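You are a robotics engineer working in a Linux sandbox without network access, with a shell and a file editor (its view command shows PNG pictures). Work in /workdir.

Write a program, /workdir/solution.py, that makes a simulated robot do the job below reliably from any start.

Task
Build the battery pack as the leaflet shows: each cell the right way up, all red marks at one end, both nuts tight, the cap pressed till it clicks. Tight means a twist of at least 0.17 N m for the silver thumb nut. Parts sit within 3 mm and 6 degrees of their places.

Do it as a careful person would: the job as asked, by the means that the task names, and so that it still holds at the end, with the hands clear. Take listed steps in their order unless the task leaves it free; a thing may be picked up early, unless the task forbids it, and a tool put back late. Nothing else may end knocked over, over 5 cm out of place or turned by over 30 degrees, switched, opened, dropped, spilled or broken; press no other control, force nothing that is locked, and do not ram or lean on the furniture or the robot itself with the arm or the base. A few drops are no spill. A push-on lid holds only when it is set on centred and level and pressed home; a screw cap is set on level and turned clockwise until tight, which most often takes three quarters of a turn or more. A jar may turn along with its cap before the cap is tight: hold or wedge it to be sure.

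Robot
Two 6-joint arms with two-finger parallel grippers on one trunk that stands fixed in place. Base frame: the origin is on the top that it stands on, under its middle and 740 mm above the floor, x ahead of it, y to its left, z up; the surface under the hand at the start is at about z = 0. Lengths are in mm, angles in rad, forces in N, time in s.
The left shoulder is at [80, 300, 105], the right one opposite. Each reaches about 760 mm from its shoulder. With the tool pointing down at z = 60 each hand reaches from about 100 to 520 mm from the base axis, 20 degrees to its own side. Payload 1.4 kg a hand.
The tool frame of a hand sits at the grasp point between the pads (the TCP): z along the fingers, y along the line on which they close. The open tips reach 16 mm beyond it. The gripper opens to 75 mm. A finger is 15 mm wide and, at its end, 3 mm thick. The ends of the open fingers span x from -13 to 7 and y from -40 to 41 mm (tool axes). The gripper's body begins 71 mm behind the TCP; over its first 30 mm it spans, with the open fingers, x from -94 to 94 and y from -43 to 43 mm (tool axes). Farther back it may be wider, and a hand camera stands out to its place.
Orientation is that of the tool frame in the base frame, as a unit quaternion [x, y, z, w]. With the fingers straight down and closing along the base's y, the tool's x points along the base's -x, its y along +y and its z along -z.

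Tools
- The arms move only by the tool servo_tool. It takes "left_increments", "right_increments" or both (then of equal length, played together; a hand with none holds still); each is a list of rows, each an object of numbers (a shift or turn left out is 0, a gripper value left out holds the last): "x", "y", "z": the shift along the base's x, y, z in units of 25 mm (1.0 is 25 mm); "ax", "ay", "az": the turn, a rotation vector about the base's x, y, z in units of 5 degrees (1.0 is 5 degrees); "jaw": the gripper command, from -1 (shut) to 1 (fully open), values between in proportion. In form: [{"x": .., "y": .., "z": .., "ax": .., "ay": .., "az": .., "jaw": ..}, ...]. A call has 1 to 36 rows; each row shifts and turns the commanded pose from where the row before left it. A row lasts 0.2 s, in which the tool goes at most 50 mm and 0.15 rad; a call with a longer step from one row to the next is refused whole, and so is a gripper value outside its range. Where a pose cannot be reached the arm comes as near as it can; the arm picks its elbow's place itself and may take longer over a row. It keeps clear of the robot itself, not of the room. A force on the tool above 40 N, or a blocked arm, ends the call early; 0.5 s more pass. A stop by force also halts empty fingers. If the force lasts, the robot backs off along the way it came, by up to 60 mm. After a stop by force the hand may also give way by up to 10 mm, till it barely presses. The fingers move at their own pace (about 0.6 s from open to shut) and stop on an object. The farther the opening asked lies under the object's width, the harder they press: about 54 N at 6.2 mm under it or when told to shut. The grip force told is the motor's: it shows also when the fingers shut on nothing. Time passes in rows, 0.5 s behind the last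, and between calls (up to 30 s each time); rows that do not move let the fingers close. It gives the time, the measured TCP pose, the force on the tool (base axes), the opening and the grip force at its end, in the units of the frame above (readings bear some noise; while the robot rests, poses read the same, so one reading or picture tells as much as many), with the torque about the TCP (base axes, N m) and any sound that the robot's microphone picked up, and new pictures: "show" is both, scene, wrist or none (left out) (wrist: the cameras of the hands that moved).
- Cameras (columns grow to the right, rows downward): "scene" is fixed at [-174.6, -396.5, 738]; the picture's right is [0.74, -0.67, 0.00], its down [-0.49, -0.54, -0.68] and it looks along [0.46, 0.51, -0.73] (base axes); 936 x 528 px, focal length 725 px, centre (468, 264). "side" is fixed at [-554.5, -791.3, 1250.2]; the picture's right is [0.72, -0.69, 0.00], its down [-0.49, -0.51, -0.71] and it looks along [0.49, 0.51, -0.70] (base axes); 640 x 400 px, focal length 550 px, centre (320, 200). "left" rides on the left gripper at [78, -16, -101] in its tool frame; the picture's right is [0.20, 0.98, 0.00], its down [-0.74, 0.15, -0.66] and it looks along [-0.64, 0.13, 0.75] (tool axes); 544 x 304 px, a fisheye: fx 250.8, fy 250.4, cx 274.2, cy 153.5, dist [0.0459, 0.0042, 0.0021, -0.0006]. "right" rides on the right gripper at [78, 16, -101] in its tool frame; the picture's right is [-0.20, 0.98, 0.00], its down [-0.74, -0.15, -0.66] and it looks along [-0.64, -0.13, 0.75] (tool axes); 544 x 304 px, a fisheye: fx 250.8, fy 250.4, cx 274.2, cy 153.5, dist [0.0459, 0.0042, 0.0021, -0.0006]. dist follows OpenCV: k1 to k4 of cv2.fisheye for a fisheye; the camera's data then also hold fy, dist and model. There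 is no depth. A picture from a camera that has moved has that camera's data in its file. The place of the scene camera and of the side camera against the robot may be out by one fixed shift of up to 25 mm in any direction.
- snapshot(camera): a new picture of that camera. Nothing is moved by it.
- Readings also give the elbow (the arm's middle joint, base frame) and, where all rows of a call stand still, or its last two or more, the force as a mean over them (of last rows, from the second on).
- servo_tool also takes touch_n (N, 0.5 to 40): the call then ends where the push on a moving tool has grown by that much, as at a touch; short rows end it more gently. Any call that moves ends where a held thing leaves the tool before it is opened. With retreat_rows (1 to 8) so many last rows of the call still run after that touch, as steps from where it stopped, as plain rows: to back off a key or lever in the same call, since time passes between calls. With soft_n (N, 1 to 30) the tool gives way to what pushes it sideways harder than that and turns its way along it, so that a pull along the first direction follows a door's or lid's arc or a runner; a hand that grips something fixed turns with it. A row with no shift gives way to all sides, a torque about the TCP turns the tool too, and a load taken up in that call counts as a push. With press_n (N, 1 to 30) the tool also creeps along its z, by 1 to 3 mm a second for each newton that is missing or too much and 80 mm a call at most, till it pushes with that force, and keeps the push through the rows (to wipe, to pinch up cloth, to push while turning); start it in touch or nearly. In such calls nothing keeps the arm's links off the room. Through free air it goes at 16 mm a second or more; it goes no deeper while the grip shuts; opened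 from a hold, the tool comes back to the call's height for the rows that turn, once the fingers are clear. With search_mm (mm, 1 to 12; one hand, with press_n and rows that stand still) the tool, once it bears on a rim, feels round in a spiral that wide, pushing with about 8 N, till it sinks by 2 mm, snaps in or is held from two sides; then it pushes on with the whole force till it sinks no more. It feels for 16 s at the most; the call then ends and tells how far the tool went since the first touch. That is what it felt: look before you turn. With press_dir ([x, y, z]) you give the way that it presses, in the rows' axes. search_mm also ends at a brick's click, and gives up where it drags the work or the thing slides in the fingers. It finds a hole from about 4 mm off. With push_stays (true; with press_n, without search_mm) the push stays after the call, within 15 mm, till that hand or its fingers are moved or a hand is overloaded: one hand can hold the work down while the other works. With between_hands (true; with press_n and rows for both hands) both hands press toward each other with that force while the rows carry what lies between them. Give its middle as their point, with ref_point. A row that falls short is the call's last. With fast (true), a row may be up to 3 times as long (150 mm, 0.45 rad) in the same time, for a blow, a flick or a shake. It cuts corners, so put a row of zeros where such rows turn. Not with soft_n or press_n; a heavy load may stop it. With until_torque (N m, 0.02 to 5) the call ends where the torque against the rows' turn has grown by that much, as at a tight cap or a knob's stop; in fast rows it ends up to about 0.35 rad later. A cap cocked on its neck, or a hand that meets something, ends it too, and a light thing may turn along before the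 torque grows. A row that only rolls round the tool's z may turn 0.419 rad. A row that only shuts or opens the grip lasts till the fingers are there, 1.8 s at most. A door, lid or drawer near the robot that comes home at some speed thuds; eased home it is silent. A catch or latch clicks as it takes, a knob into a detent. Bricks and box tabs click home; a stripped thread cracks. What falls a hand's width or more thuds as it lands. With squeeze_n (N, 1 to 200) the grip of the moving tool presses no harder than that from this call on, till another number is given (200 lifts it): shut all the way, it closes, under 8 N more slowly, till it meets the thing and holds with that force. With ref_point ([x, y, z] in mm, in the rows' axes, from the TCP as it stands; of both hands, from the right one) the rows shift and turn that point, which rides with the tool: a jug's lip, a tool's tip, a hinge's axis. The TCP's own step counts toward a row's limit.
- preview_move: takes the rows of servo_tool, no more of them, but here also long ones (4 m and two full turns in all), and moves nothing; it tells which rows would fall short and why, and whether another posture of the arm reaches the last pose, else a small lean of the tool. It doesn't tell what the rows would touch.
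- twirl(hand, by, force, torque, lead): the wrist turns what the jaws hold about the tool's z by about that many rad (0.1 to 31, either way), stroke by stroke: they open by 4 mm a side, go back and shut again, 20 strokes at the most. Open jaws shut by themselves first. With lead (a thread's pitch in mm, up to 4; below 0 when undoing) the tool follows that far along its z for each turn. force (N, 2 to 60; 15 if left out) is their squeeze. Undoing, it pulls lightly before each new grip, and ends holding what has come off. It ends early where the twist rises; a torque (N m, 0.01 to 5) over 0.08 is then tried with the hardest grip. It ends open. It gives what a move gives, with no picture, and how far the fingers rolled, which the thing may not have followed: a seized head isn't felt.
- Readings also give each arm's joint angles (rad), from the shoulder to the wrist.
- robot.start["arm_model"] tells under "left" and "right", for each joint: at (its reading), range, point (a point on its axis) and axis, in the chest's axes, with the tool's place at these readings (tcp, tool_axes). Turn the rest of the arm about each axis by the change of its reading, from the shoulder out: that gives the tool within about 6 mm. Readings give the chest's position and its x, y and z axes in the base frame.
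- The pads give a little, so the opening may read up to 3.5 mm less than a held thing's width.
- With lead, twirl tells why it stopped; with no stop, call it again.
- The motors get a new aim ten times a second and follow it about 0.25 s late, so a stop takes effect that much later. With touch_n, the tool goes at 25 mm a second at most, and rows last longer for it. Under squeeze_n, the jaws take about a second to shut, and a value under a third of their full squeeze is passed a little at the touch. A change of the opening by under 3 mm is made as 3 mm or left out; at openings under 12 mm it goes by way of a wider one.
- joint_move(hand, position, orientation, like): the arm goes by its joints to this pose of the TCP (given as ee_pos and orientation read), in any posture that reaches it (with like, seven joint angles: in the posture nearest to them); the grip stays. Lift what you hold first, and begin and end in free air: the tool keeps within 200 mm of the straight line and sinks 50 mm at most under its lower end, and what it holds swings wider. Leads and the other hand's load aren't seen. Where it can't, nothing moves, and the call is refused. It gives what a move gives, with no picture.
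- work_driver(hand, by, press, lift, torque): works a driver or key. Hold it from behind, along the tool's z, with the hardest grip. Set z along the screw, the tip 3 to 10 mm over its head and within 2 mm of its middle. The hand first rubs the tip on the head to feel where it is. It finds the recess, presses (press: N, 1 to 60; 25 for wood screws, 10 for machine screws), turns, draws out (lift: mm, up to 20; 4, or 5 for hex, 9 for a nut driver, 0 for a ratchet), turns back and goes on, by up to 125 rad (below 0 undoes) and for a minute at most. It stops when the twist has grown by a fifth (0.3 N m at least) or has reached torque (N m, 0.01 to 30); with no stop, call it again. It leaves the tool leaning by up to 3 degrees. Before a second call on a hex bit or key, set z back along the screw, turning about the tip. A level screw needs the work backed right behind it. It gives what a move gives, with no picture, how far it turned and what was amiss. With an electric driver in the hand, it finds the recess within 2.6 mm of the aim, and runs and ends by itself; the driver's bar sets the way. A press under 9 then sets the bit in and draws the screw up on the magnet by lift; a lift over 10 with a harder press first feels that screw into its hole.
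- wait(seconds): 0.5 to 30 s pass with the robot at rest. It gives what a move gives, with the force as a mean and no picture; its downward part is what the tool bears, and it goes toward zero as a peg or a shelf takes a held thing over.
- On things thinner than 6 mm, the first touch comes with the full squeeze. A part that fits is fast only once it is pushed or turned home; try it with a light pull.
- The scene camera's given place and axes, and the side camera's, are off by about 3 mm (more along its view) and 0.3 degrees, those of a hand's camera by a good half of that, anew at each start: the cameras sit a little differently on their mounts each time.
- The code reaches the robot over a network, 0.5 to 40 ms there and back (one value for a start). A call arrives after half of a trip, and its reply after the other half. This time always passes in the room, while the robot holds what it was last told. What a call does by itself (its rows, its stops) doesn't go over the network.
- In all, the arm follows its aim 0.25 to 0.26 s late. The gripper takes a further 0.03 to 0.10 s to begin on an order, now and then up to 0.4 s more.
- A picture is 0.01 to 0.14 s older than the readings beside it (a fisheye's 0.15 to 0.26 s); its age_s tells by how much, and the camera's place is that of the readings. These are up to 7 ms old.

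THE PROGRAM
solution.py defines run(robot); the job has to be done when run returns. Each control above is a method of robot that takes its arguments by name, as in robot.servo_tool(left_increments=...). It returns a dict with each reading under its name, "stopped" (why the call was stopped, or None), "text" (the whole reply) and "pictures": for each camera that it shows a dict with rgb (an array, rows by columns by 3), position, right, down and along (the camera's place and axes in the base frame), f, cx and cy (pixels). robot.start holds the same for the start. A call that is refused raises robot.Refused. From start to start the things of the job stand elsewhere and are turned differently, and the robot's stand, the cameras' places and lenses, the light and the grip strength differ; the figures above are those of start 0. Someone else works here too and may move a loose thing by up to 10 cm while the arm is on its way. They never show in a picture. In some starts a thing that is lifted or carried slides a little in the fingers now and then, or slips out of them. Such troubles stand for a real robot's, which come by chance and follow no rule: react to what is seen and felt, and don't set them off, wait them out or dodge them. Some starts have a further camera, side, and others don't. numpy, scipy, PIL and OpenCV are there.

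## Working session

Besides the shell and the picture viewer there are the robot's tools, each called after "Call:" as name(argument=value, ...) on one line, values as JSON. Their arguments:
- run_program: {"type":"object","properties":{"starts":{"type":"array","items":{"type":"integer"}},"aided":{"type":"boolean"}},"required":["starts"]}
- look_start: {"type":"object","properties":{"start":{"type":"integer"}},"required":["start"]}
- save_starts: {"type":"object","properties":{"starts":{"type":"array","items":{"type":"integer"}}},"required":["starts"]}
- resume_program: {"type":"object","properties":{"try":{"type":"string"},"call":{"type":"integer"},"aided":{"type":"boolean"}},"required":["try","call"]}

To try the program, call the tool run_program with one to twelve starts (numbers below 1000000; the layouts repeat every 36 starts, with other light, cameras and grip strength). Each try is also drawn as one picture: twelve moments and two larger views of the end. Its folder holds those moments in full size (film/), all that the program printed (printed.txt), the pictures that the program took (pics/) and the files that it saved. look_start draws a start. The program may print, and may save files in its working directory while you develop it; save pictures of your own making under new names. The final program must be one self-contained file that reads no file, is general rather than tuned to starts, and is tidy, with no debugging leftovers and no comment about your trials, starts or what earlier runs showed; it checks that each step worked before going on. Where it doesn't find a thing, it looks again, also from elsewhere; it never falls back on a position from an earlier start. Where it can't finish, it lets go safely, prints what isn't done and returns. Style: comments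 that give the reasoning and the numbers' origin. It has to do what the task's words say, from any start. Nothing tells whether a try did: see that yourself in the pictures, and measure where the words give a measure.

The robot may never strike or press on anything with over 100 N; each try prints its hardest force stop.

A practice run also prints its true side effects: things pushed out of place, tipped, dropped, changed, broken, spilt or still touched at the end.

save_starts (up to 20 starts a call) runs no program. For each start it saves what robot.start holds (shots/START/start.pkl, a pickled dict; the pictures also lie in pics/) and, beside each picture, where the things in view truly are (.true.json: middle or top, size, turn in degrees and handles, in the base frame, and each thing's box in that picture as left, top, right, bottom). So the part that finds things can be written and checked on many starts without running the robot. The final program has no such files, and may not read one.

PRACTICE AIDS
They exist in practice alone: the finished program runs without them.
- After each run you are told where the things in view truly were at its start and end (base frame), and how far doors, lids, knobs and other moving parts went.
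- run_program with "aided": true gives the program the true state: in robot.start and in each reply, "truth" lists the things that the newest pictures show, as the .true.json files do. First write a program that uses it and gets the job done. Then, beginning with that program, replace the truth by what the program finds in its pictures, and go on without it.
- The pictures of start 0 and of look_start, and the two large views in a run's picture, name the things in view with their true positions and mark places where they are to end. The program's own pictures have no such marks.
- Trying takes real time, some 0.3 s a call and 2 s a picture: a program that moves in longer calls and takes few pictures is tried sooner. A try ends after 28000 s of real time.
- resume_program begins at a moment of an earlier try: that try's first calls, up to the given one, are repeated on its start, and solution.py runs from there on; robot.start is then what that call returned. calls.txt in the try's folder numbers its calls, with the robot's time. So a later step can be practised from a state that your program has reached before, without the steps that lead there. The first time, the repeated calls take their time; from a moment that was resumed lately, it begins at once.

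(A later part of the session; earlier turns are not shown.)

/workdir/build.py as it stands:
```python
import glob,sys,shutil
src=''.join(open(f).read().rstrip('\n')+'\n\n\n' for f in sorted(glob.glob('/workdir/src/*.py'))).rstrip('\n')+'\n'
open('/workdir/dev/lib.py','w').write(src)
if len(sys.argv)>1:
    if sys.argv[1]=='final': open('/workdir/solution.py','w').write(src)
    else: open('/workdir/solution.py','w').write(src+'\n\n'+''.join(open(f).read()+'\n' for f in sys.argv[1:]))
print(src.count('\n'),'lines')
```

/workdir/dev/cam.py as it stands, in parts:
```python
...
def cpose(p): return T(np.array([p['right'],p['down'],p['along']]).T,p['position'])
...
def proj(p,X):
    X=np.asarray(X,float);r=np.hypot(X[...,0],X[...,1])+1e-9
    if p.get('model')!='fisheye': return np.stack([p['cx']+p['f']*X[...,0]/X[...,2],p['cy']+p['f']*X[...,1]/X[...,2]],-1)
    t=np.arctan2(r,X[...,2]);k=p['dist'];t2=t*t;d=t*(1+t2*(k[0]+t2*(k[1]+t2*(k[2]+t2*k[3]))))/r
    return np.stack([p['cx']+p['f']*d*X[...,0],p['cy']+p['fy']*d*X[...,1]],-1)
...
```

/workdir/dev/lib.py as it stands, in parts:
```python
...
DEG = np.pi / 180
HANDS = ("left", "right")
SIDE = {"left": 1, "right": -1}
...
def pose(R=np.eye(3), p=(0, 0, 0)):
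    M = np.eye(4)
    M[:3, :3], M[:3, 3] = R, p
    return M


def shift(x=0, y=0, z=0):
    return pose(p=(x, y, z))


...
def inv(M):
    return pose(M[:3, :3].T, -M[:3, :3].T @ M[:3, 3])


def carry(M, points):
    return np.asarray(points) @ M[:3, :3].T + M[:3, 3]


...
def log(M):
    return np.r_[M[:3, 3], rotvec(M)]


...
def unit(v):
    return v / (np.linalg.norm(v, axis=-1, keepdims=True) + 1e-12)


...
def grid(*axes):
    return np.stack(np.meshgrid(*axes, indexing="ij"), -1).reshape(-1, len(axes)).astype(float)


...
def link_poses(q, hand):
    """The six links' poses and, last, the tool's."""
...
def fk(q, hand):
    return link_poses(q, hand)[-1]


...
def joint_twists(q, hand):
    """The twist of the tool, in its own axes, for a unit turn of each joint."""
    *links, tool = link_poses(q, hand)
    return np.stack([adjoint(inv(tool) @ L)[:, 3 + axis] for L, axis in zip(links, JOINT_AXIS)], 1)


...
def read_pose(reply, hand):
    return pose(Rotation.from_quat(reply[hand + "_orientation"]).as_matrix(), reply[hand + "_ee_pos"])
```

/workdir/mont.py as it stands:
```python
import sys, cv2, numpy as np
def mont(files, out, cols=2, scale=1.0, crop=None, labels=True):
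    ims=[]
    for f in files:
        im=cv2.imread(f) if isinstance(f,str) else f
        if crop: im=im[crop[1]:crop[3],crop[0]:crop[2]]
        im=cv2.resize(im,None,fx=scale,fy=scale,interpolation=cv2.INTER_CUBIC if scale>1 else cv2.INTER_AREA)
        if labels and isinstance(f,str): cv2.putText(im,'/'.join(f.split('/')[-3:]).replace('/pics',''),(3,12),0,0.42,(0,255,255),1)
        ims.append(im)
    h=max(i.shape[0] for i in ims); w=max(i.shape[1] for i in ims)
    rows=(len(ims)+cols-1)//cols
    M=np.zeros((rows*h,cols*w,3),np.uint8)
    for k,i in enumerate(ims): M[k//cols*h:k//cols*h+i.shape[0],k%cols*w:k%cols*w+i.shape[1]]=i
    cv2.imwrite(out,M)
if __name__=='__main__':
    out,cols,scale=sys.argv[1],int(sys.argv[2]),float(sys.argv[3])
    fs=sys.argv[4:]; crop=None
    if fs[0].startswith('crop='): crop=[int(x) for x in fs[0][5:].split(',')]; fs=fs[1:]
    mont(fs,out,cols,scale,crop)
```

View /workdir/v/a.png

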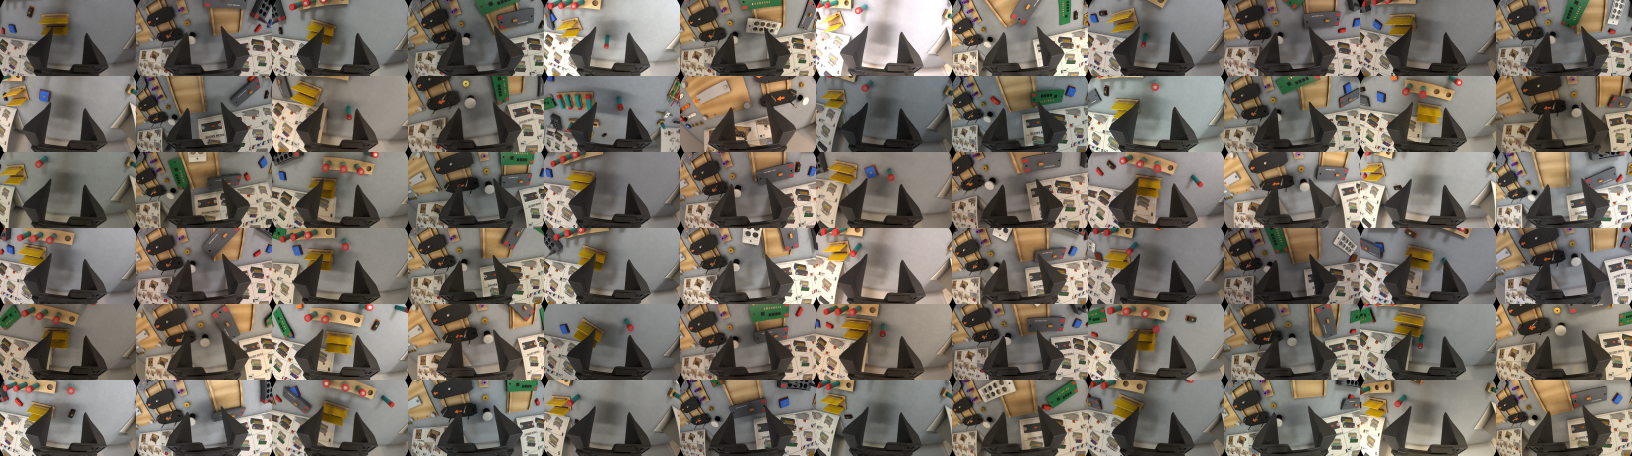

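```bash
cd /workdir
cat > src/20_solids.py <<'E'
# ------------------------------------------------------------------ solids

class Solid:
    """A convex body: it blocks sight lines and is kept clear of."""

    def __init__(self, corners):
        self.corners = np.asarray(corners, float)
        self.planes = np.unique(ConvexHull(self.corners).equations.round(6), axis=0)
        self.centre = (self.corners.min(0) + self.corners.max(0)) / 2
        self.radius = np.linalg.norm(self.corners - self.centre, axis=1).max()

    def distance(self, points):
        """Negative inside; outside, a lower bound on the distance."""
        return (points @ self.planes[:, :3].T + self.planes[:, 3]).max(-1)

    def blocks(self, eye, points, grow=0.0):
        a = self.planes[:, :3] @ eye + self.planes[:, 3] - grow
        b = points @ self.planes[:, :3].T + self.planes[:, 3] - grow
        t = a / np.where(np.abs(a - b) < 1e-9, 1e-9, a - b)
        enter = np.where((a > 0) & (b <= 0), t, 0).max(1)
        leave = np.where((a <= 0) & (b > 0), t, 1).min(1)
        return (enter < leave) & ~((a > 0) & (b > 0)).any(1)

    def skin(self, step):
        """Points all over the surface, about a step apart."""
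        out = []
        for a, b, c in self.corners[ConvexHull(self.corners).simplices]:
            n = int(max(np.linalg.norm(b - a), np.linalg.norm(c - a), np.linalg.norm(c - b)) / step) + 1
            w = grid(range(n + 1), range(n + 1)) / n
            w = w[w.sum(1) < 1.001]
            out.append(a + w[:, :1] * (b - a) + w[:, 1:] * (c - a))
        out = np.concatenate(out)
        return out[np.unique(np.round(out / (0.8 * step)), axis=0, return_index=True)[1]]


def cuboid(xs, ys, zs):
    return Solid(grid(xs, ys, zs))


def prism(x, y, r, zs, sides=10):
    angles = np.arange(sides) * 2 * np.pi / sides
    return Solid([(x + r * np.cos(a), y + r * np.sin(a), z) for a in angles for z in zs])


def hidden(eye, points, bodies, grow=0.0):
    """Which points the bodies, pairs of a pose and a solid, hide from the eye."""
    out = np.zeros(len(points), bool)
    rays = points - eye
    for M, solid in bodies:
        to = carry(M, solid.centre) - eye
        along = np.clip(rays @ to / (rays * rays).sum(1), 0, 1)
        near = ~out & (np.linalg.norm(along[:, None] * rays - to, axis=1) < solid.radius + grow + 1)
        if near.any():
            back = inv(M)
            out[near] = solid.blocks(carry(back, eye), carry(back, points[near]), grow)
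    return out


# Cuts through a finger as the other hand's camera shows it: z, least x and
# thickness, in tool axes. Its side toward the camera is straight, at x = 6.
TIP = 16
FINGER_CUTS = ((TIP, -9, 3), (0, -22, 5), (-20, -42, 11), (-35, -65, 18), (-58, -94, 30))
FINGERS = [(side, Solid([(x, side * y, z) for z, back, thick in cuts for x in (back, 6) for y in (0, thick)]))
           for side in (1, -1) for cuts in zip(FINGER_CUTS, FINGER_CUTS[1:])]
HAND_BODY = [cuboid((-94, 8), (-48, 48), (-88, -58)), prism(-44, 0, 32, (-175, -88)),
             cuboid((-20, 75), (-22, 22), (-128, -108))]
CAMERA_BOX = {hand: cuboid((66, 104), np.array([-22, 22]) - 16 * SIDE[hand], (-128, -86)) for hand in HANDS}
# Boxes round the links, by link number and in link axes.
ARM_BODY = ((0, cuboid((-45, 60), (-50, 50), (-105, 40))), (1, cuboid((-36, 36), (-42, 42), (-30, 300))),
            (2, cuboid((-35, 275), (-36, 36), (-30, 92))), (3, cuboid((-30, 105), (-40, 40), (-35, 75))))


def hand_solids(hand, width, camera=True):
    """Poses in tool axes and solids of a gripper opened to this width."""
    body = HAND_BODY + [CAMERA_BOX[hand]] if camera else HAND_BODY[:2]
    return [(shift(y=side * width / 2), s) for side, s in FINGERS] + [(np.eye(4), s) for s in body]


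def arm_solids(q, hand, width, camera=True):
    links = link_poses(q, hand)
    return ([(links[k], s) for k, s in ARM_BODY]
            + [(links[-1] @ M, s) for M, s in hand_solids(hand, width, camera)])
E
cat > src/30_views.py <<'E'
# ---------------------------------------------------------------- pictures

def ramp(x, zero, one):
    return np.clip((x - zero) / (one - zero), 0, 1)


def sample(image, uv, method=cv2.INTER_LINEAR):
    flat = np.nan_to_num(uv).astype(np.float32).reshape(-1, 2)
    count = len(flat)
    flat = np.pad(flat, ((0, -count % 1024), (0, 0))).reshape(-1, 1024, 2)
    out = cv2.remap(image, flat, None, method, borderMode=cv2.BORDER_REPLICATE)
    return out.reshape((-1,) + image.shape[2:])[:count].reshape(uv.shape[:-1] + image.shape[2:])


def read_joints(reply, hand):
    """The joint readings are rounded and the pose is noisy; together they are better than either."""
    raw, side = reply[hand + "_joint angles"], SIDE[hand]
    q = np.array([-side * raw[0], raw[1], raw[3] - np.pi / 2, raw[4], side * (raw[5] - np.pi / 2), -side * raw[6]])
    J = joint_twists(q, hand)[:3]
    miss = carry(inv(fk(q, hand)), reply[hand + "_ee_pos"])
    return q + J.T @ np.linalg.solve(J @ J.T + np.eye(3) * (0.25 / (0.04 * DEG)) ** 2, miss)


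def camera_mount(reply, hand):
    picture = reply["pictures"][hand]
    u, _, vt = np.linalg.svd(np.array([picture[k] for k in ("right", "down", "along")]).T)
    return inv(read_pose(reply, hand)) @ pose(u @ vt, picture["position"])


class View:
    """A picture of a hand's fisheye camera, with the readings that go with it."""

    def __init__(self, reply, hand):
        picture = reply["pictures"][hand]
        self.hand, self.rgb = hand, np.ascontiguousarray(picture["rgb"])
        self.focal = np.array([picture["f"], picture["fy"]])
        self.centre = np.array([picture["cx"], picture["cy"]])
        self.dist = np.asarray(picture["dist"])
        self.size = np.array(self.rgb.shape[1::-1])
        self.joints = {h: read_joints(reply, h) for h in HANDS}
        self.widths = {h: reply[h + "_gripper_width"] for h in HANDS}
        self.camera = self.robot = self.white = None
        self.maps = {}

    def radius(self, angle):
        a, k = angle * angle, self.dist
        return angle * (1 + a * (k[0] + a * (k[1] + a * (k[2] + a * k[3]))))

    def pixels(self, local):
        r = np.hypot(local[..., 0], local[..., 1]) + 1e-9
        return self.centre + self.focal * local[..., :2] * (self.radius(np.arctan2(r, local[..., 2])) / r)[..., None]

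    def project(self, points):
        return self.pixels(carry(inv(self.camera), points))

    def rays(self, uv):
        """Unit sight lines in the camera's axes."""
        xy = (uv - self.centre) / self.focal
        r = np.linalg.norm(xy, axis=-1) + 1e-9
        table = np.linspace(0, 1.5, 300)
        angle = np.interp(r, self.radius(table), table)
        return np.concatenate([xy * (np.sin(angle) / r)[..., None], np.cos(angle)[..., None]], -1)

    def ground(self, uv, z=0.0):
        """Where sight lines meet a level plane; far off for those that do not."""
        rays, eye = self.rays(uv) @ self.camera[:3, :3].T, self.camera[:3, 3]
        return eye + rays * ((eye[2] - z) / np.maximum(-rays[..., 2:], 0.02))

    def inside(self, uv, border=3):
        """The lens leaves the picture's corners black, beyond 66 degrees."""
        return (((uv > border) & (uv < self.size - 1 - border)).all(-1)
                & (np.linalg.norm((uv - self.centre) / self.focal, axis=-1) < 1.15))

    def cached(self, key, make):
        if key not in self.maps:
            self.maps[key] = make()
        return self.maps[key]

    def free(self):
        """Per pixel, 1 where the robot does not stand in the picture."""
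        def make():
            w, h = self.size // 4
            uv = grid(np.arange(h) * 4 + 1.5, np.arange(w) * 4 + 1.5)[:, ::-1]
            far = carry(self.camera, 900 * self.rays(uv))
            clear = self.inside(uv, 0) & ~hidden(self.camera[:3, 3], far, self.robot, 2.5)
            return cv2.resize(clear.reshape(h, w).astype(np.float32), tuple(self.size))
        return self.cached("free", make)

    def balanced(self):
        """Colours scaled so that the bare table reads 1, 1, 1."""
        return self.cached("balanced", lambda: self.rgb.astype(np.float32) / self.white.astype(np.float32))

    def linear(self):
        """Blur mixes light, so edges lie in their true places once the gamma of 2.2 is undone."""
        return self.cached("linear", lambda: self.balanced() ** 2.2)

    def hsv(self):
        return self.cached("hsv", lambda: cv2.split(
            cv2.cvtColor(cv2.GaussianBlur(self.balanced(), (0, 0), 0.6), cv2.COLOR_RGB2HSV)))
E
cat > src/50_survey.py <<'E'
# ------------------------------------------------------------------ survey

# The table as far as the arms reach it, in maps of 2 mm cells; a row is one x.
CELL = 2.0
MAP_X, MAP_Y = np.arange(-40, 660, CELL), np.arange(-700, 800, CELL)
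MAP_XY = grid(MAP_X, MAP_Y).reshape(len(MAP_X), len(MAP_Y), 2)


def map_window(view, reach=400):
    x, y = view.camera[:2, 3]
    return (slice(*np.searchsorted(MAP_X, (x - reach, x + reach))),
            slice(*np.searchsorted(MAP_Y, (y - reach, y + reach))))


def map_pixels(view, z):
    """The window of the map that a view covers, its pixels at height z, and how well each is seen."""
    window = map_window(view)
    xy = MAP_XY[window]
    points = np.concatenate([xy, np.full(xy.shape[:2] + (1,), z)], -1)
    uv = view.project(points)
    steep = unit(view.camera[:3, 3] - points)[..., 2]
    return window, uv, (sample(view.free(), uv) > 0.99) * view.inside(uv) * ramp(steep, 0.6, 1) ** 2


def matched_rays(views):
    """Pairs of sight lines to the same speck, found in the pictures laid flat on the table."""
    sift, found = cv2.SIFT_create(500, contrastThreshold=0.03), []
    for view in views:
        window, uv, seen = map_pixels(view, 10)
        flat = sample(cv2.cvtColor(view.rgb, cv2.COLOR_RGB2GRAY), uv)
        mask = cv2.erode((seen > 0).astype(np.uint8), np.ones((9, 9)))
        # Laid flat, all pictures are turned alike, so the specks need no angle.
        keys = [cv2.KeyPoint(*k, 0, 1, o) for *k, o in sorted({(*k.pt, k.size, k.octave)
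                                                               for k in sift.detect(flat, mask)})]
        keys, codes = sift.compute(flat, keys)
        if keys:
            at = np.array([k.pt for k in keys])[:, ::-1] * CELL + MAP_XY[window][0, 0]
            found.append((view, at, unit(codes), view.rays(view.project(np.c_[at, np.full(len(at), 10)]))))
    pairs = []
    for (a, at_a, code_a, rays_a), (b, at_b, code_b, rays_b) in itertools.combinations(found, 2):
        likeness = code_a @ code_b.T * (np.linalg.norm(at_a[:, None] - at_b, axis=2) < 70)
        best, ranked = likeness.argmax(1), np.sort(likeness, 1)
        good = (ranked[:, -1] > 0.88) & (likeness.argmax(0)[best] == np.arange(len(best)))
        good &= 1 - ranked[:, -1] < 0.6 * (1 - ranked[:, -2])
        pairs += [(views.index(a), views.index(b), rays_a[i], rays_b[best[i]]) for i in np.nonzero(good)[0]]
    return [np.array(column) for column in zip(*pairs)]


def joint_offsets(views, mounts):
    """The constant errors of the joint readings that make matched sight lines meet near the table."""
    ia, ib, rays_a, rays_b = matched_rays(views)

    def misses(x, spread):
        cameras = np.array([fk(v.joints[v.hand] + x.reshape(2, 6)[HANDS.index(v.hand)] * DEG, v.hand)
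                            @ mounts[v.hand] for v in views])
        ea, eb = cameras[ia, :3, 3], cameras[ib, :3, 3]
        ra, rb = (np.einsum("nij,nj->ni", cameras[i, :3, :3], r) for i, r in ((ia, rays_a), (ib, rays_b)))
        # Most specks are some 10 mm high. Another height shifts the two along the line between the eyes.
        gap = (ea + ra * (10 - ea[:, 2:]) / ra[:, 2:] - eb - rb * (10 - eb[:, 2:]) / rb[:, 2:])[:, :2]
        drift = ra[:, :2] / ra[:, 2:] - rb[:, :2] / rb[:, 2:]
        along = unit(drift)
        across = gap[:, 0] * along[:, 1] - gap[:, 1] * along[:, 0]
        return np.r_[across / spread, (gap * along).sum(1) / (spread + 15 * np.linalg.norm(drift, axis=1)), x / 2]

    x = np.zeros(12)
    for spread in (12, 4, 1.5):
        x = least_squares(misses, x, args=(spread,), loss="cauchy", max_nfev=12).x
    return dict(zip(HANDS, x.reshape(2, 6) * DEG))
E
python3 build.py; cat > dev/t1.py <<'E'
import sys,pickle,time;sys.path[:0]=['/workdir/dev','/workdir']
from lib import *;from mont import mont
np.set_printoptions(precision=2,suppress=True,linewidth=170)
ims=[];OUT={}
for s in map(int,sys.argv[1:]):
    lg=pickle.load(open(f'/workdir/runs/007_start{s}/log.pkl','rb'));t=time.time()
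    mounts={h:camera_mount(lg[0][1],h) for h in HANDS}
    views=[View(r,h) for _,r in lg[2:] for h in HANDS]
    def place(off):
        for v in views:
            v.camera=fk(v.joints[v.hand]+off[v.hand],v.hand)@mounts[v.hand];v.maps={}
            v.robot=sum((arm_solids(v.joints[h]+off[h],h,v.widths[h],h!=v.hand) for h in HANDS),[])
    place({h:0 for h in HANDS});off=joint_offsets(views,mounts);place(off);print(s,[off[h]/DEG for h in HANDS],time.time()-t);OUT[s]=off
    A=np.zeros(MAP_XY.shape[:2]+(3,));W=A[...,0]+1e-6
    for v in views:
        w,uv,seen=map_pixels(v,10);A[w]+=sample(v.rgb,uv)*seen[...,None];W[w]+=seen
    ims.append((A/W[...,None]).astype(np.uint8)[::-1,::-1,::-1].copy())
    if len(ims)==1:
        for v in views[3],views[10]: cv2.imwrite(f'/workdir/v/m{v.hand}.png',(v.rgb*(0.5+0.5*v.free()[...,None])+[60,0,0]*(1-v.free()[...,None]))[...,::-1])
pickle.dump(OUT,open('/workdir/v/off.pkl','wb'))
mont(ims[:4]+['/workdir/v/mleft.png','/workdir/v/mright.png'],'/workdir/v/a.png',2,1)
E
python3 dev/t1.py 7 0 3 8 1 2 4 5 6 9 10 11
```

```text
421 lines
7 [array([ 1.46,  0.33,  0.62, -0.04, -3.35,  1.42]), array([-1.88,  2.84, -0.65,  0.68,  3.55, -1.38])] 1.9755303859710693
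0 [array([0.82, 0.58, 0.02, 2.62, 0.51, 3.88]), array([ 0.54,  2.12, -1.08,  1.28, -1.03, -0.15])] 1.7062828540802002
3 [array([ 2.61,  2.04, -0.57,  2.02, -2.23, -0.58]), array([-0.44,  2.59, -2.91,  0.57,  1.08,  1.59])] 1.835723638534546
8 [array([-0.37,  1.85, -0.91, -0.4 ,  0.5 ,  1.67]), array([-2.92,  1.46,  1.56,  0.08,  2.38,  3.83])] 1.8211934566497803
1 [array([ 0.4 ,  0.82, -0.01,  2.57,  0.62,  3.33]), array([ 0.79,  1.07,  1.08,  0.66, -2.71,  5.3 ])] 1.7082147598266602
2 [array([-0.08,  1.27, -0.32, -3.36, -0.98,  2.74]), array([-1.61,  0.82, -0.29, -1.43,  1.27, -1.54])] 1.7856545448303223
4 [array([-1.1 ,  2.47, -2.04, -0.01,  0.48, -0.17]), array([-1.37,  1.38, -0.36,  1.75, -1.98, -2.58])] 1.6568548679351807
5 [array([-1.55,  1.3 , -2.41, -0.75,  0.73, -3.35]), array([-1.1 ,  1.24, -1.18,  1.8 , -2.26, -1.04])] 1.6816565990447998
6 [array([-0.14,  1.78, -0.24, -0.09,  0.14, -1.41]), array([-2.26,  2.13, -0.55,  1.92,  0.9 ,  2.83])] 1.8338727951049805
9 [array([ 0.77,  1.21, -1.45, -0.09, -1.99, -1.16]), array([-0.28,  1.47, -0.54, -0.89, -0.46,  1.64])] 1.7389607429504395
10 [array([-0.57,  2.57, -0.44,  1.  ,  2.64,  0.64]), array([-1.8 ,  2.01, -1.14,  2.59,  3.55, -3.25])] 1.6626720428466797
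11 [array([-1.9 ,  1.33, -1.85, -1.24,  2.53, -0.73]), array([-1.07,  1.89, -1.01,  1.35, -1.84, -1.01])] 1.639906883239746[ WARN:0@2.892] global loadsave.cpp:1063 imwrite_ Unsupported depth image for selected encoder is fallbacked to CV_8U.
```

View /workdir/v/a.png

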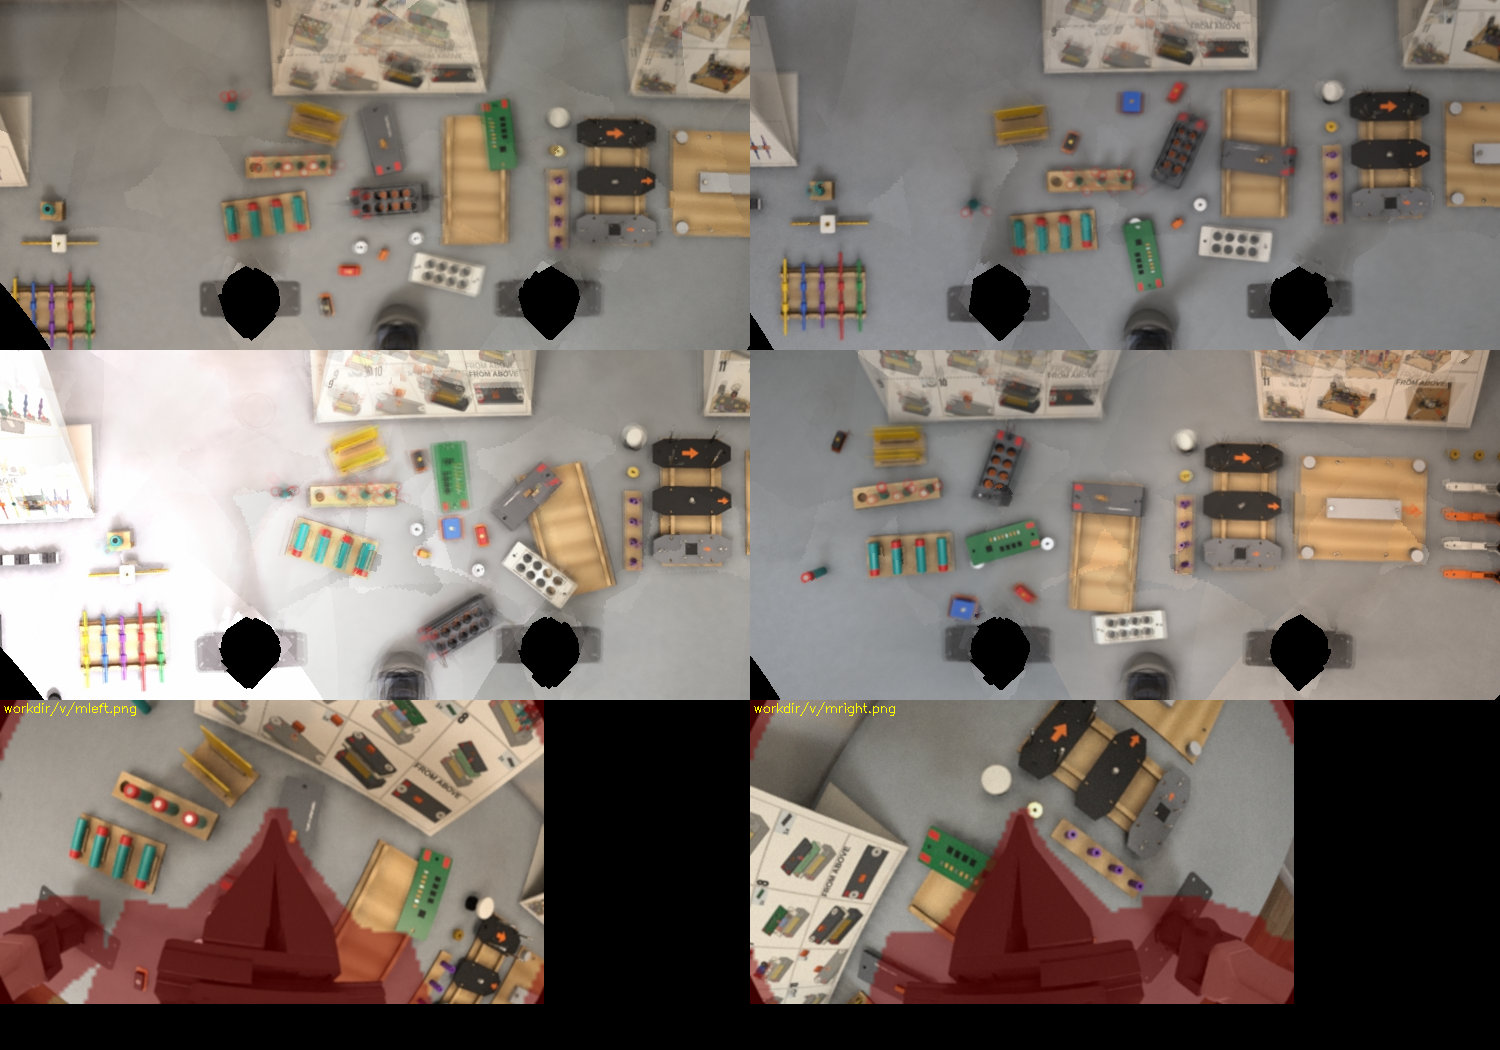

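```bash
cd /workdir; cat > dev/draw.py <<'E'
from lib import *
def wire(im,proj,M,solid,col,k=1):
    H=ConvexHull(solid.corners);E=set()
    for s,eq,nb in zip(H.simplices,H.equations,H.neighbors):
        for i in range(3):
            if abs(H.equations[nb[i]][:3]@eq[:3])<.999: E.add(tuple(sorted(np.delete(s,i))))
    for a,b in E:
        P=carry(M,np.linspace(solid.corners[a],solid.corners[b],12));uv=(proj(P)+.5)*k-.5
        if np.abs(uv).max()<5000: cv2.polylines(im,[np.round(uv*8).astype(np.int32)],False,col,1,cv2.LINE_AA,3)
COL=[(0,255,255),(0,255,0),(255,100,0),(255,0,255),(0,128,255),(255,255,0),(0,0,255)]
E
python3 - <<'E'
import sys,pickle;sys.path[:0]=['/workdir/dev','/workdir']
from draw import *;from mont import mont;import cam
lg=pickle.load(open('runs/006_start7/log.pkl','rb'))
print([(i,t,list(r['pictures'])) for i,(t,r) in enumerate(lg) if r['pictures']][-14:])
ims=[]
r=lg[0][1]
p=r['pictures']['side'] if 0 else r['pictures']['scene']
for run,nm in(('007_start0','side'),):
    r=pickle.load(open(f'runs/{run}/log.pkl','rb'))[0][1];p=r['pictures'][nm];im=cv2.resize(p['rgb'][...,::-1],None,fx=2,fy=2,interpolation=cv2.INTER_CUBIC)
    for h in HANDS:
        for i,(M,s) in enumerate(arm_solids(read_joints(r,h),h,75)): wire(im,lambda P:cam.proj(p,cam.xf(inv(cam.cpose(p)),P)),M,s,COL[i%7],2)
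    ims.append(im[0:608,150:1238])
r=pickle.load(open('runs/007_start7/log.pkl','rb'))
for rr in(r[0][1],r[7][1]):
    v=View(rr,'left');v.camera=fk(v.joints['left'],'left')@camera_mount(rr,'left');im=v.rgb[...,::-1].copy()
    for i,(M,s) in enumerate(arm_solids(v.joints['left'],'left',v.widths['left'],False)): wire(im,v.project,M,s,COL[i%7])
    ims.append(im)
cv2.imwrite('v/a.png',np.hstack([ims[0],np.vstack(ims[1:])]))
E
```

```text
[(77, 'own', ['left']), (78, 'scene', ['scene']), (80, 'grip', ['right']), (81, 'own', ['left']), (82, 'scene', ['scene']), (84, 'grip', ['right']), (85, 'own', ['left']), (86, 'scene', ['scene']), (88, 'grip', ['right']), (89, 'own', ['left']), (90, 'scene', ['scene']), (92, 'grip', ['right']), (93, 'own', ['left']), (94, 'scene', ['scene'])]
```

View /workdir/v/a.png

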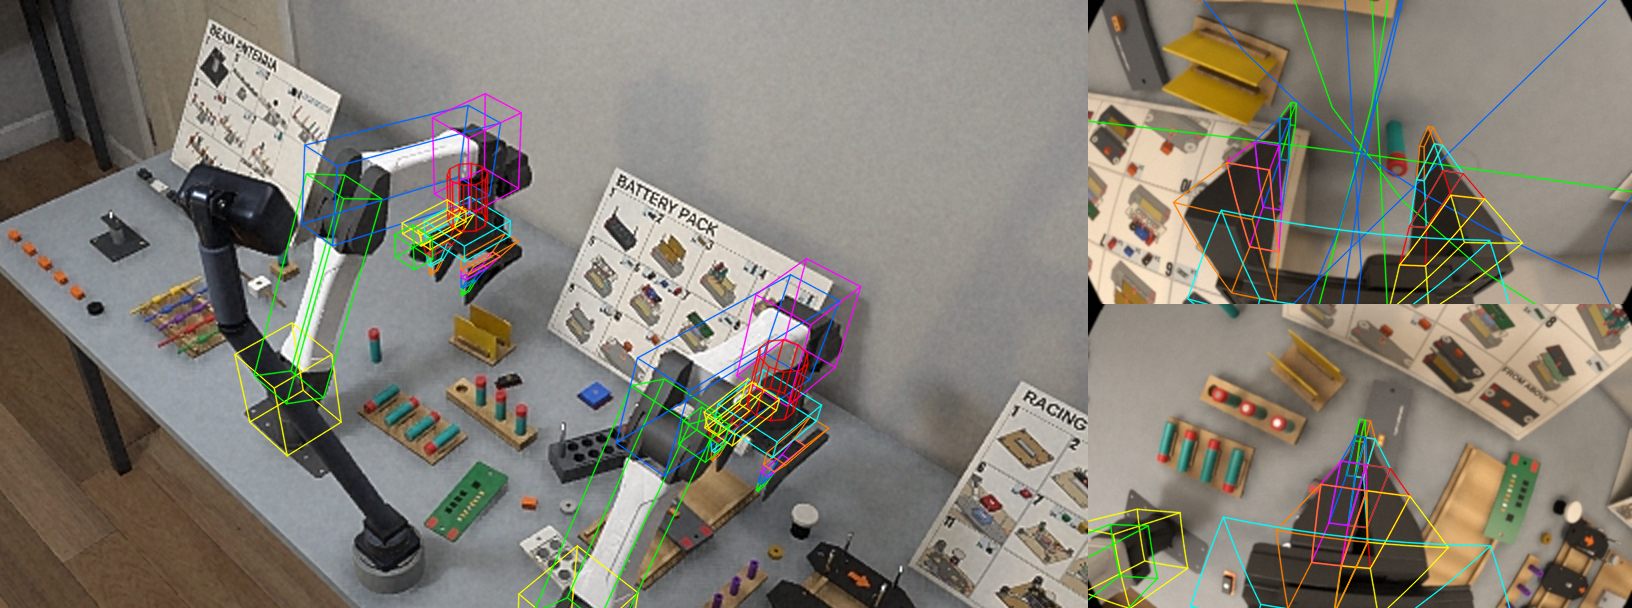

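```bash
cd /workdir; cat > dev/t2.py <<'E'
import sys,pickle;sys.path[:0]=['/workdir/dev','/workdir']
from draw import *;from mont import mont;import cam
lg=pickle.load(open('runs/006_start7/log.pkl','rb'))
ims=[]
for i in(76,80,84,88):
    rr=lg[i-1][1] if 'left_ee_pos' not in lg[i][1] else lg[i][1];rr=dict(rr,pictures=lg[i][1]['pictures'])
    v=View(rr,'right');v.camera=fk(v.joints['right']+cam.OFF7['right'],'right')@camera_mount(rr,'right');im=cv2.resize(v.rgb[...,::-1],None,fx=2,fy=2,interpolation=cv2.INTER_CUBIC)
    im=(255*(im/255.)**.6).astype(np.uint8)
    for k,(M,s) in enumerate(arm_solids(v.joints['left']+cam.OFF7['left'],'left',v.widths['left'])[3:]): wire(im,v.project,M,s,COL[k%7],2)
    c=np.clip((2*v.project(carry(fk(v.joints['left'],'left'),(-20,0,-60)))).astype(int),[200,200],[888,408]);ims.append(im[c[1]-200:c[1]+200,c[0]-200:c[0]+200])
a=np.hstack(ims);ims=[]
for run,i,h in(('007_start3',0,'left'),('007_start3',2,'left')):
    rr=pickle.load(open(f'runs/{run}/log.pkl','rb'))[i][1]
    v=View(rr,h);v.camera=fk(v.joints[h],h)@camera_mount(rr,h);im=cv2.resize(v.rgb[...,::-1],None,fx=2,fy=2,interpolation=cv2.INTER_CUBIC)
    for k,(M,s) in enumerate(arm_solids(v.joints[h],h,v.widths[h],False)[4:]): wire(im,v.project,M,s,COL[k%7],2)
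    ims.append(im[180:,130:930])
cv2.imwrite('v/a.png',np.vstack([a,np.hstack(ims)]))
E
python3 - <<'E'
import re
s=open('/workdir/src/20_solids.py').read()
s=s.replace("FINGER_CUTS = ((TIP, -9, 3), (0, -22, 5), (-20, -42, 11), (-35, -65, 18), (-58, -94, 30))","FINGER_CUTS = ((TIP, -9, 3), (0, -22, 7), (-20, -42, 15), (-38, -69, 25), (-58, -94, 30))")
s=s.replace("cuboid((-94, 8), (-48, 48), (-88, -58))","cuboid((-90, -2), (-47, 47), (-88, -60))")
open('/workdir/src/20_solids.py','w').write(s)
E
python3 build.py; python3 dev/t2.py
```

```text
421 lines
```

View /workdir/v/a.png

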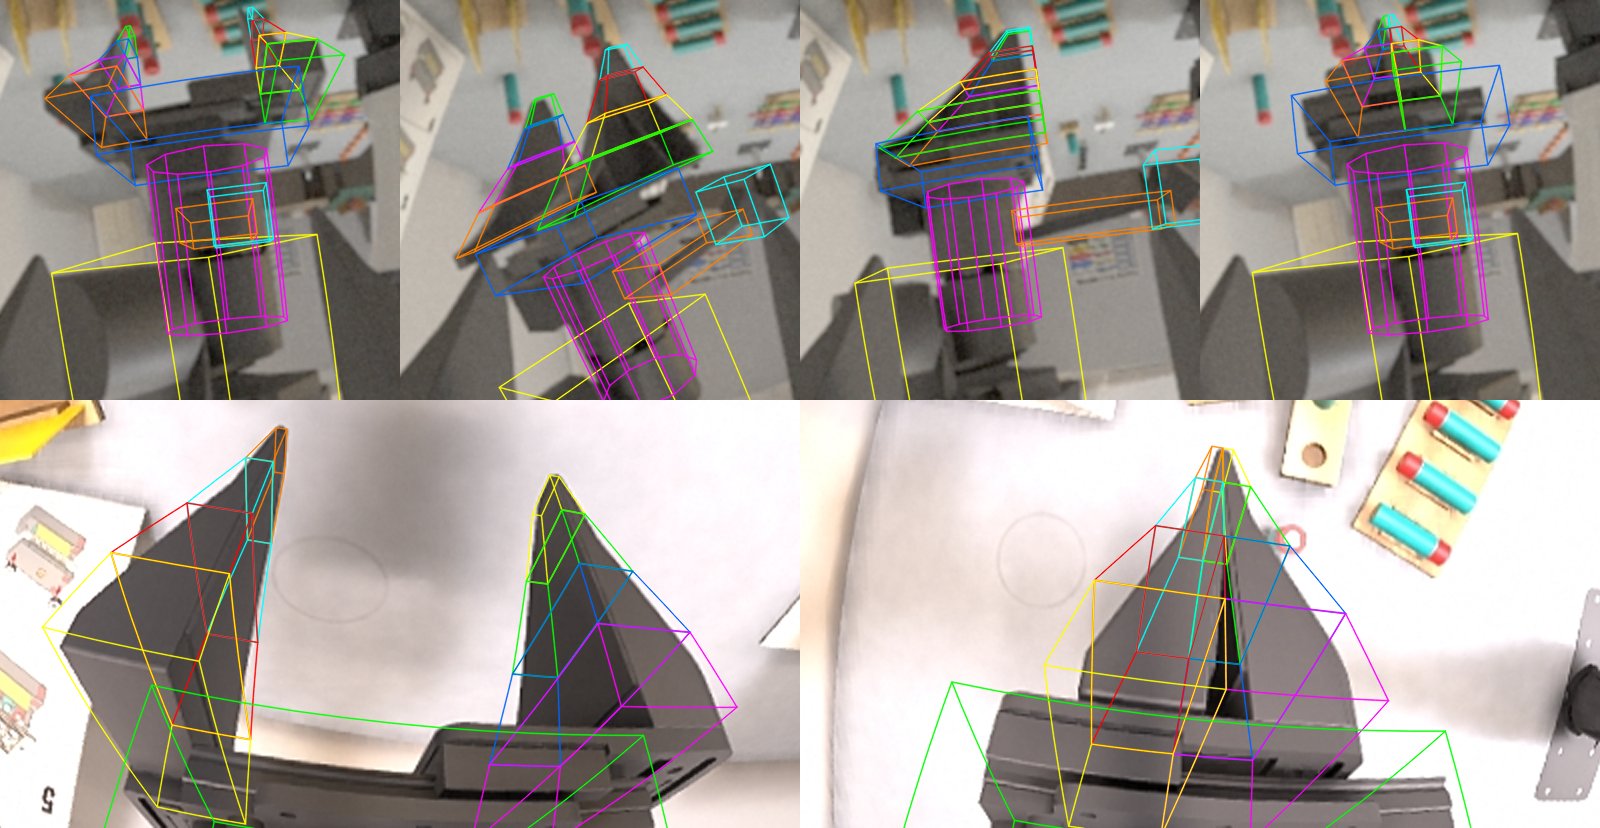

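```bash
cd /workdir; python3 - <<'E'
s=open('/workdir/src/20_solids.py').read()
a=s.index('# Cuts through');b=s.index('# Boxes round the links')
s=s[:a]+'''# Cuts through a finger as the cameras show it: z, least x, greatest x and thickness, in tool axes.
TIP = 16
FINGER_CUTS = ((TIP, -9, 6, 3), (0, -22, 6, 6), (-20, -42, 4, 13), (-40, -72, 2, 25), (-58, -94, 0, 28))
FINGERS = [(side, Solid([(x, side * y, z) for z, *xs, thick in cuts for x in xs for y in (0, thick)]))
           for side in (1, -1) for cuts in zip(FINGER_CUTS, FINGER_CUTS[1:])]
HAND_BODY = [cuboid((-90, -3), (-45, 45), (-110, -60)), prism(-44, 0, 32, (-175, -110)),
             cuboid((-20, 75), (-22, 22), (-126, -98))]
CAMERA_BOX = {hand: cuboid((66, 104), np.array([-22, 22]) - 16 * SIDE[hand], (-126, -82)) for hand in HANDS}
'''+s[b:]
open('/workdir/src/20_solids.py','w').write(s)
import pickle
for run in('004_start0','006_start7'):
    lg=pickle.load(open(f'runs/{run}/log.pkl','rb'))
    print(run,' '.join(f"{i}:{t}{''.join(k[0] for k in r['pictures'])}" for i,(t,r) in enumerate(lg) if r['pictures']))
E
```

```text
004_start0 0:startsrls 1:ar 2:leafr 3:leafr 4:caser 5:nutsr 6:nutsr 7:framer 8:framer 9:boardr 10:upr 11:coverr 12:coverr 13:homer 14:panell 15:panell 16:platel 17:platel 18:cellsl 19:cellsl 20:cellsl 21:leafl 22:leafl
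006_start7 0:startsrls 3:framer 6:framer 9:framer 12:framer 15:framer 18:framer 22:boardr 25:boardr 28:boardr 31:boardr 34:boardr 37:coverr 40:coverr 43:coverr 46:coverr 49:coverr 52:nutr 57:capl 61:bluel 64:bluel 67:bluel 72:gripr 73:ownl 74:scenes 76:gripr 77:ownl 78:scenes 80:gripr 81:ownl 82:scenes 84:gripr 85:ownl 86:scenes 88:gripr 89:ownl 90:scenes 92:gripr 93:ownl 94:scenes
```

```bash
cd /workdir; python3 - <<'E'
import pickle,sys,cv2,numpy as np
sys.path.insert(0,'/workdir')
from mont import mont
ims=[]
for run,I in(('004_start0',(5,6,16,17,14,19)),('006_start7',(52,57,9))):
    lg=pickle.load(open(f'runs/{run}/log.pkl','rb'))
    for i in I:
        p=list(lg[i][1]['pictures'].values())[0];im=p['rgb'][:200,110:440,::-1].copy();cv2.putText(im,str(i),(3,195),0,.4,(0,255,255));ims.append(im)
mont(ims,'v/a.png',3,1.65)
E
```

```text
(no output)
```

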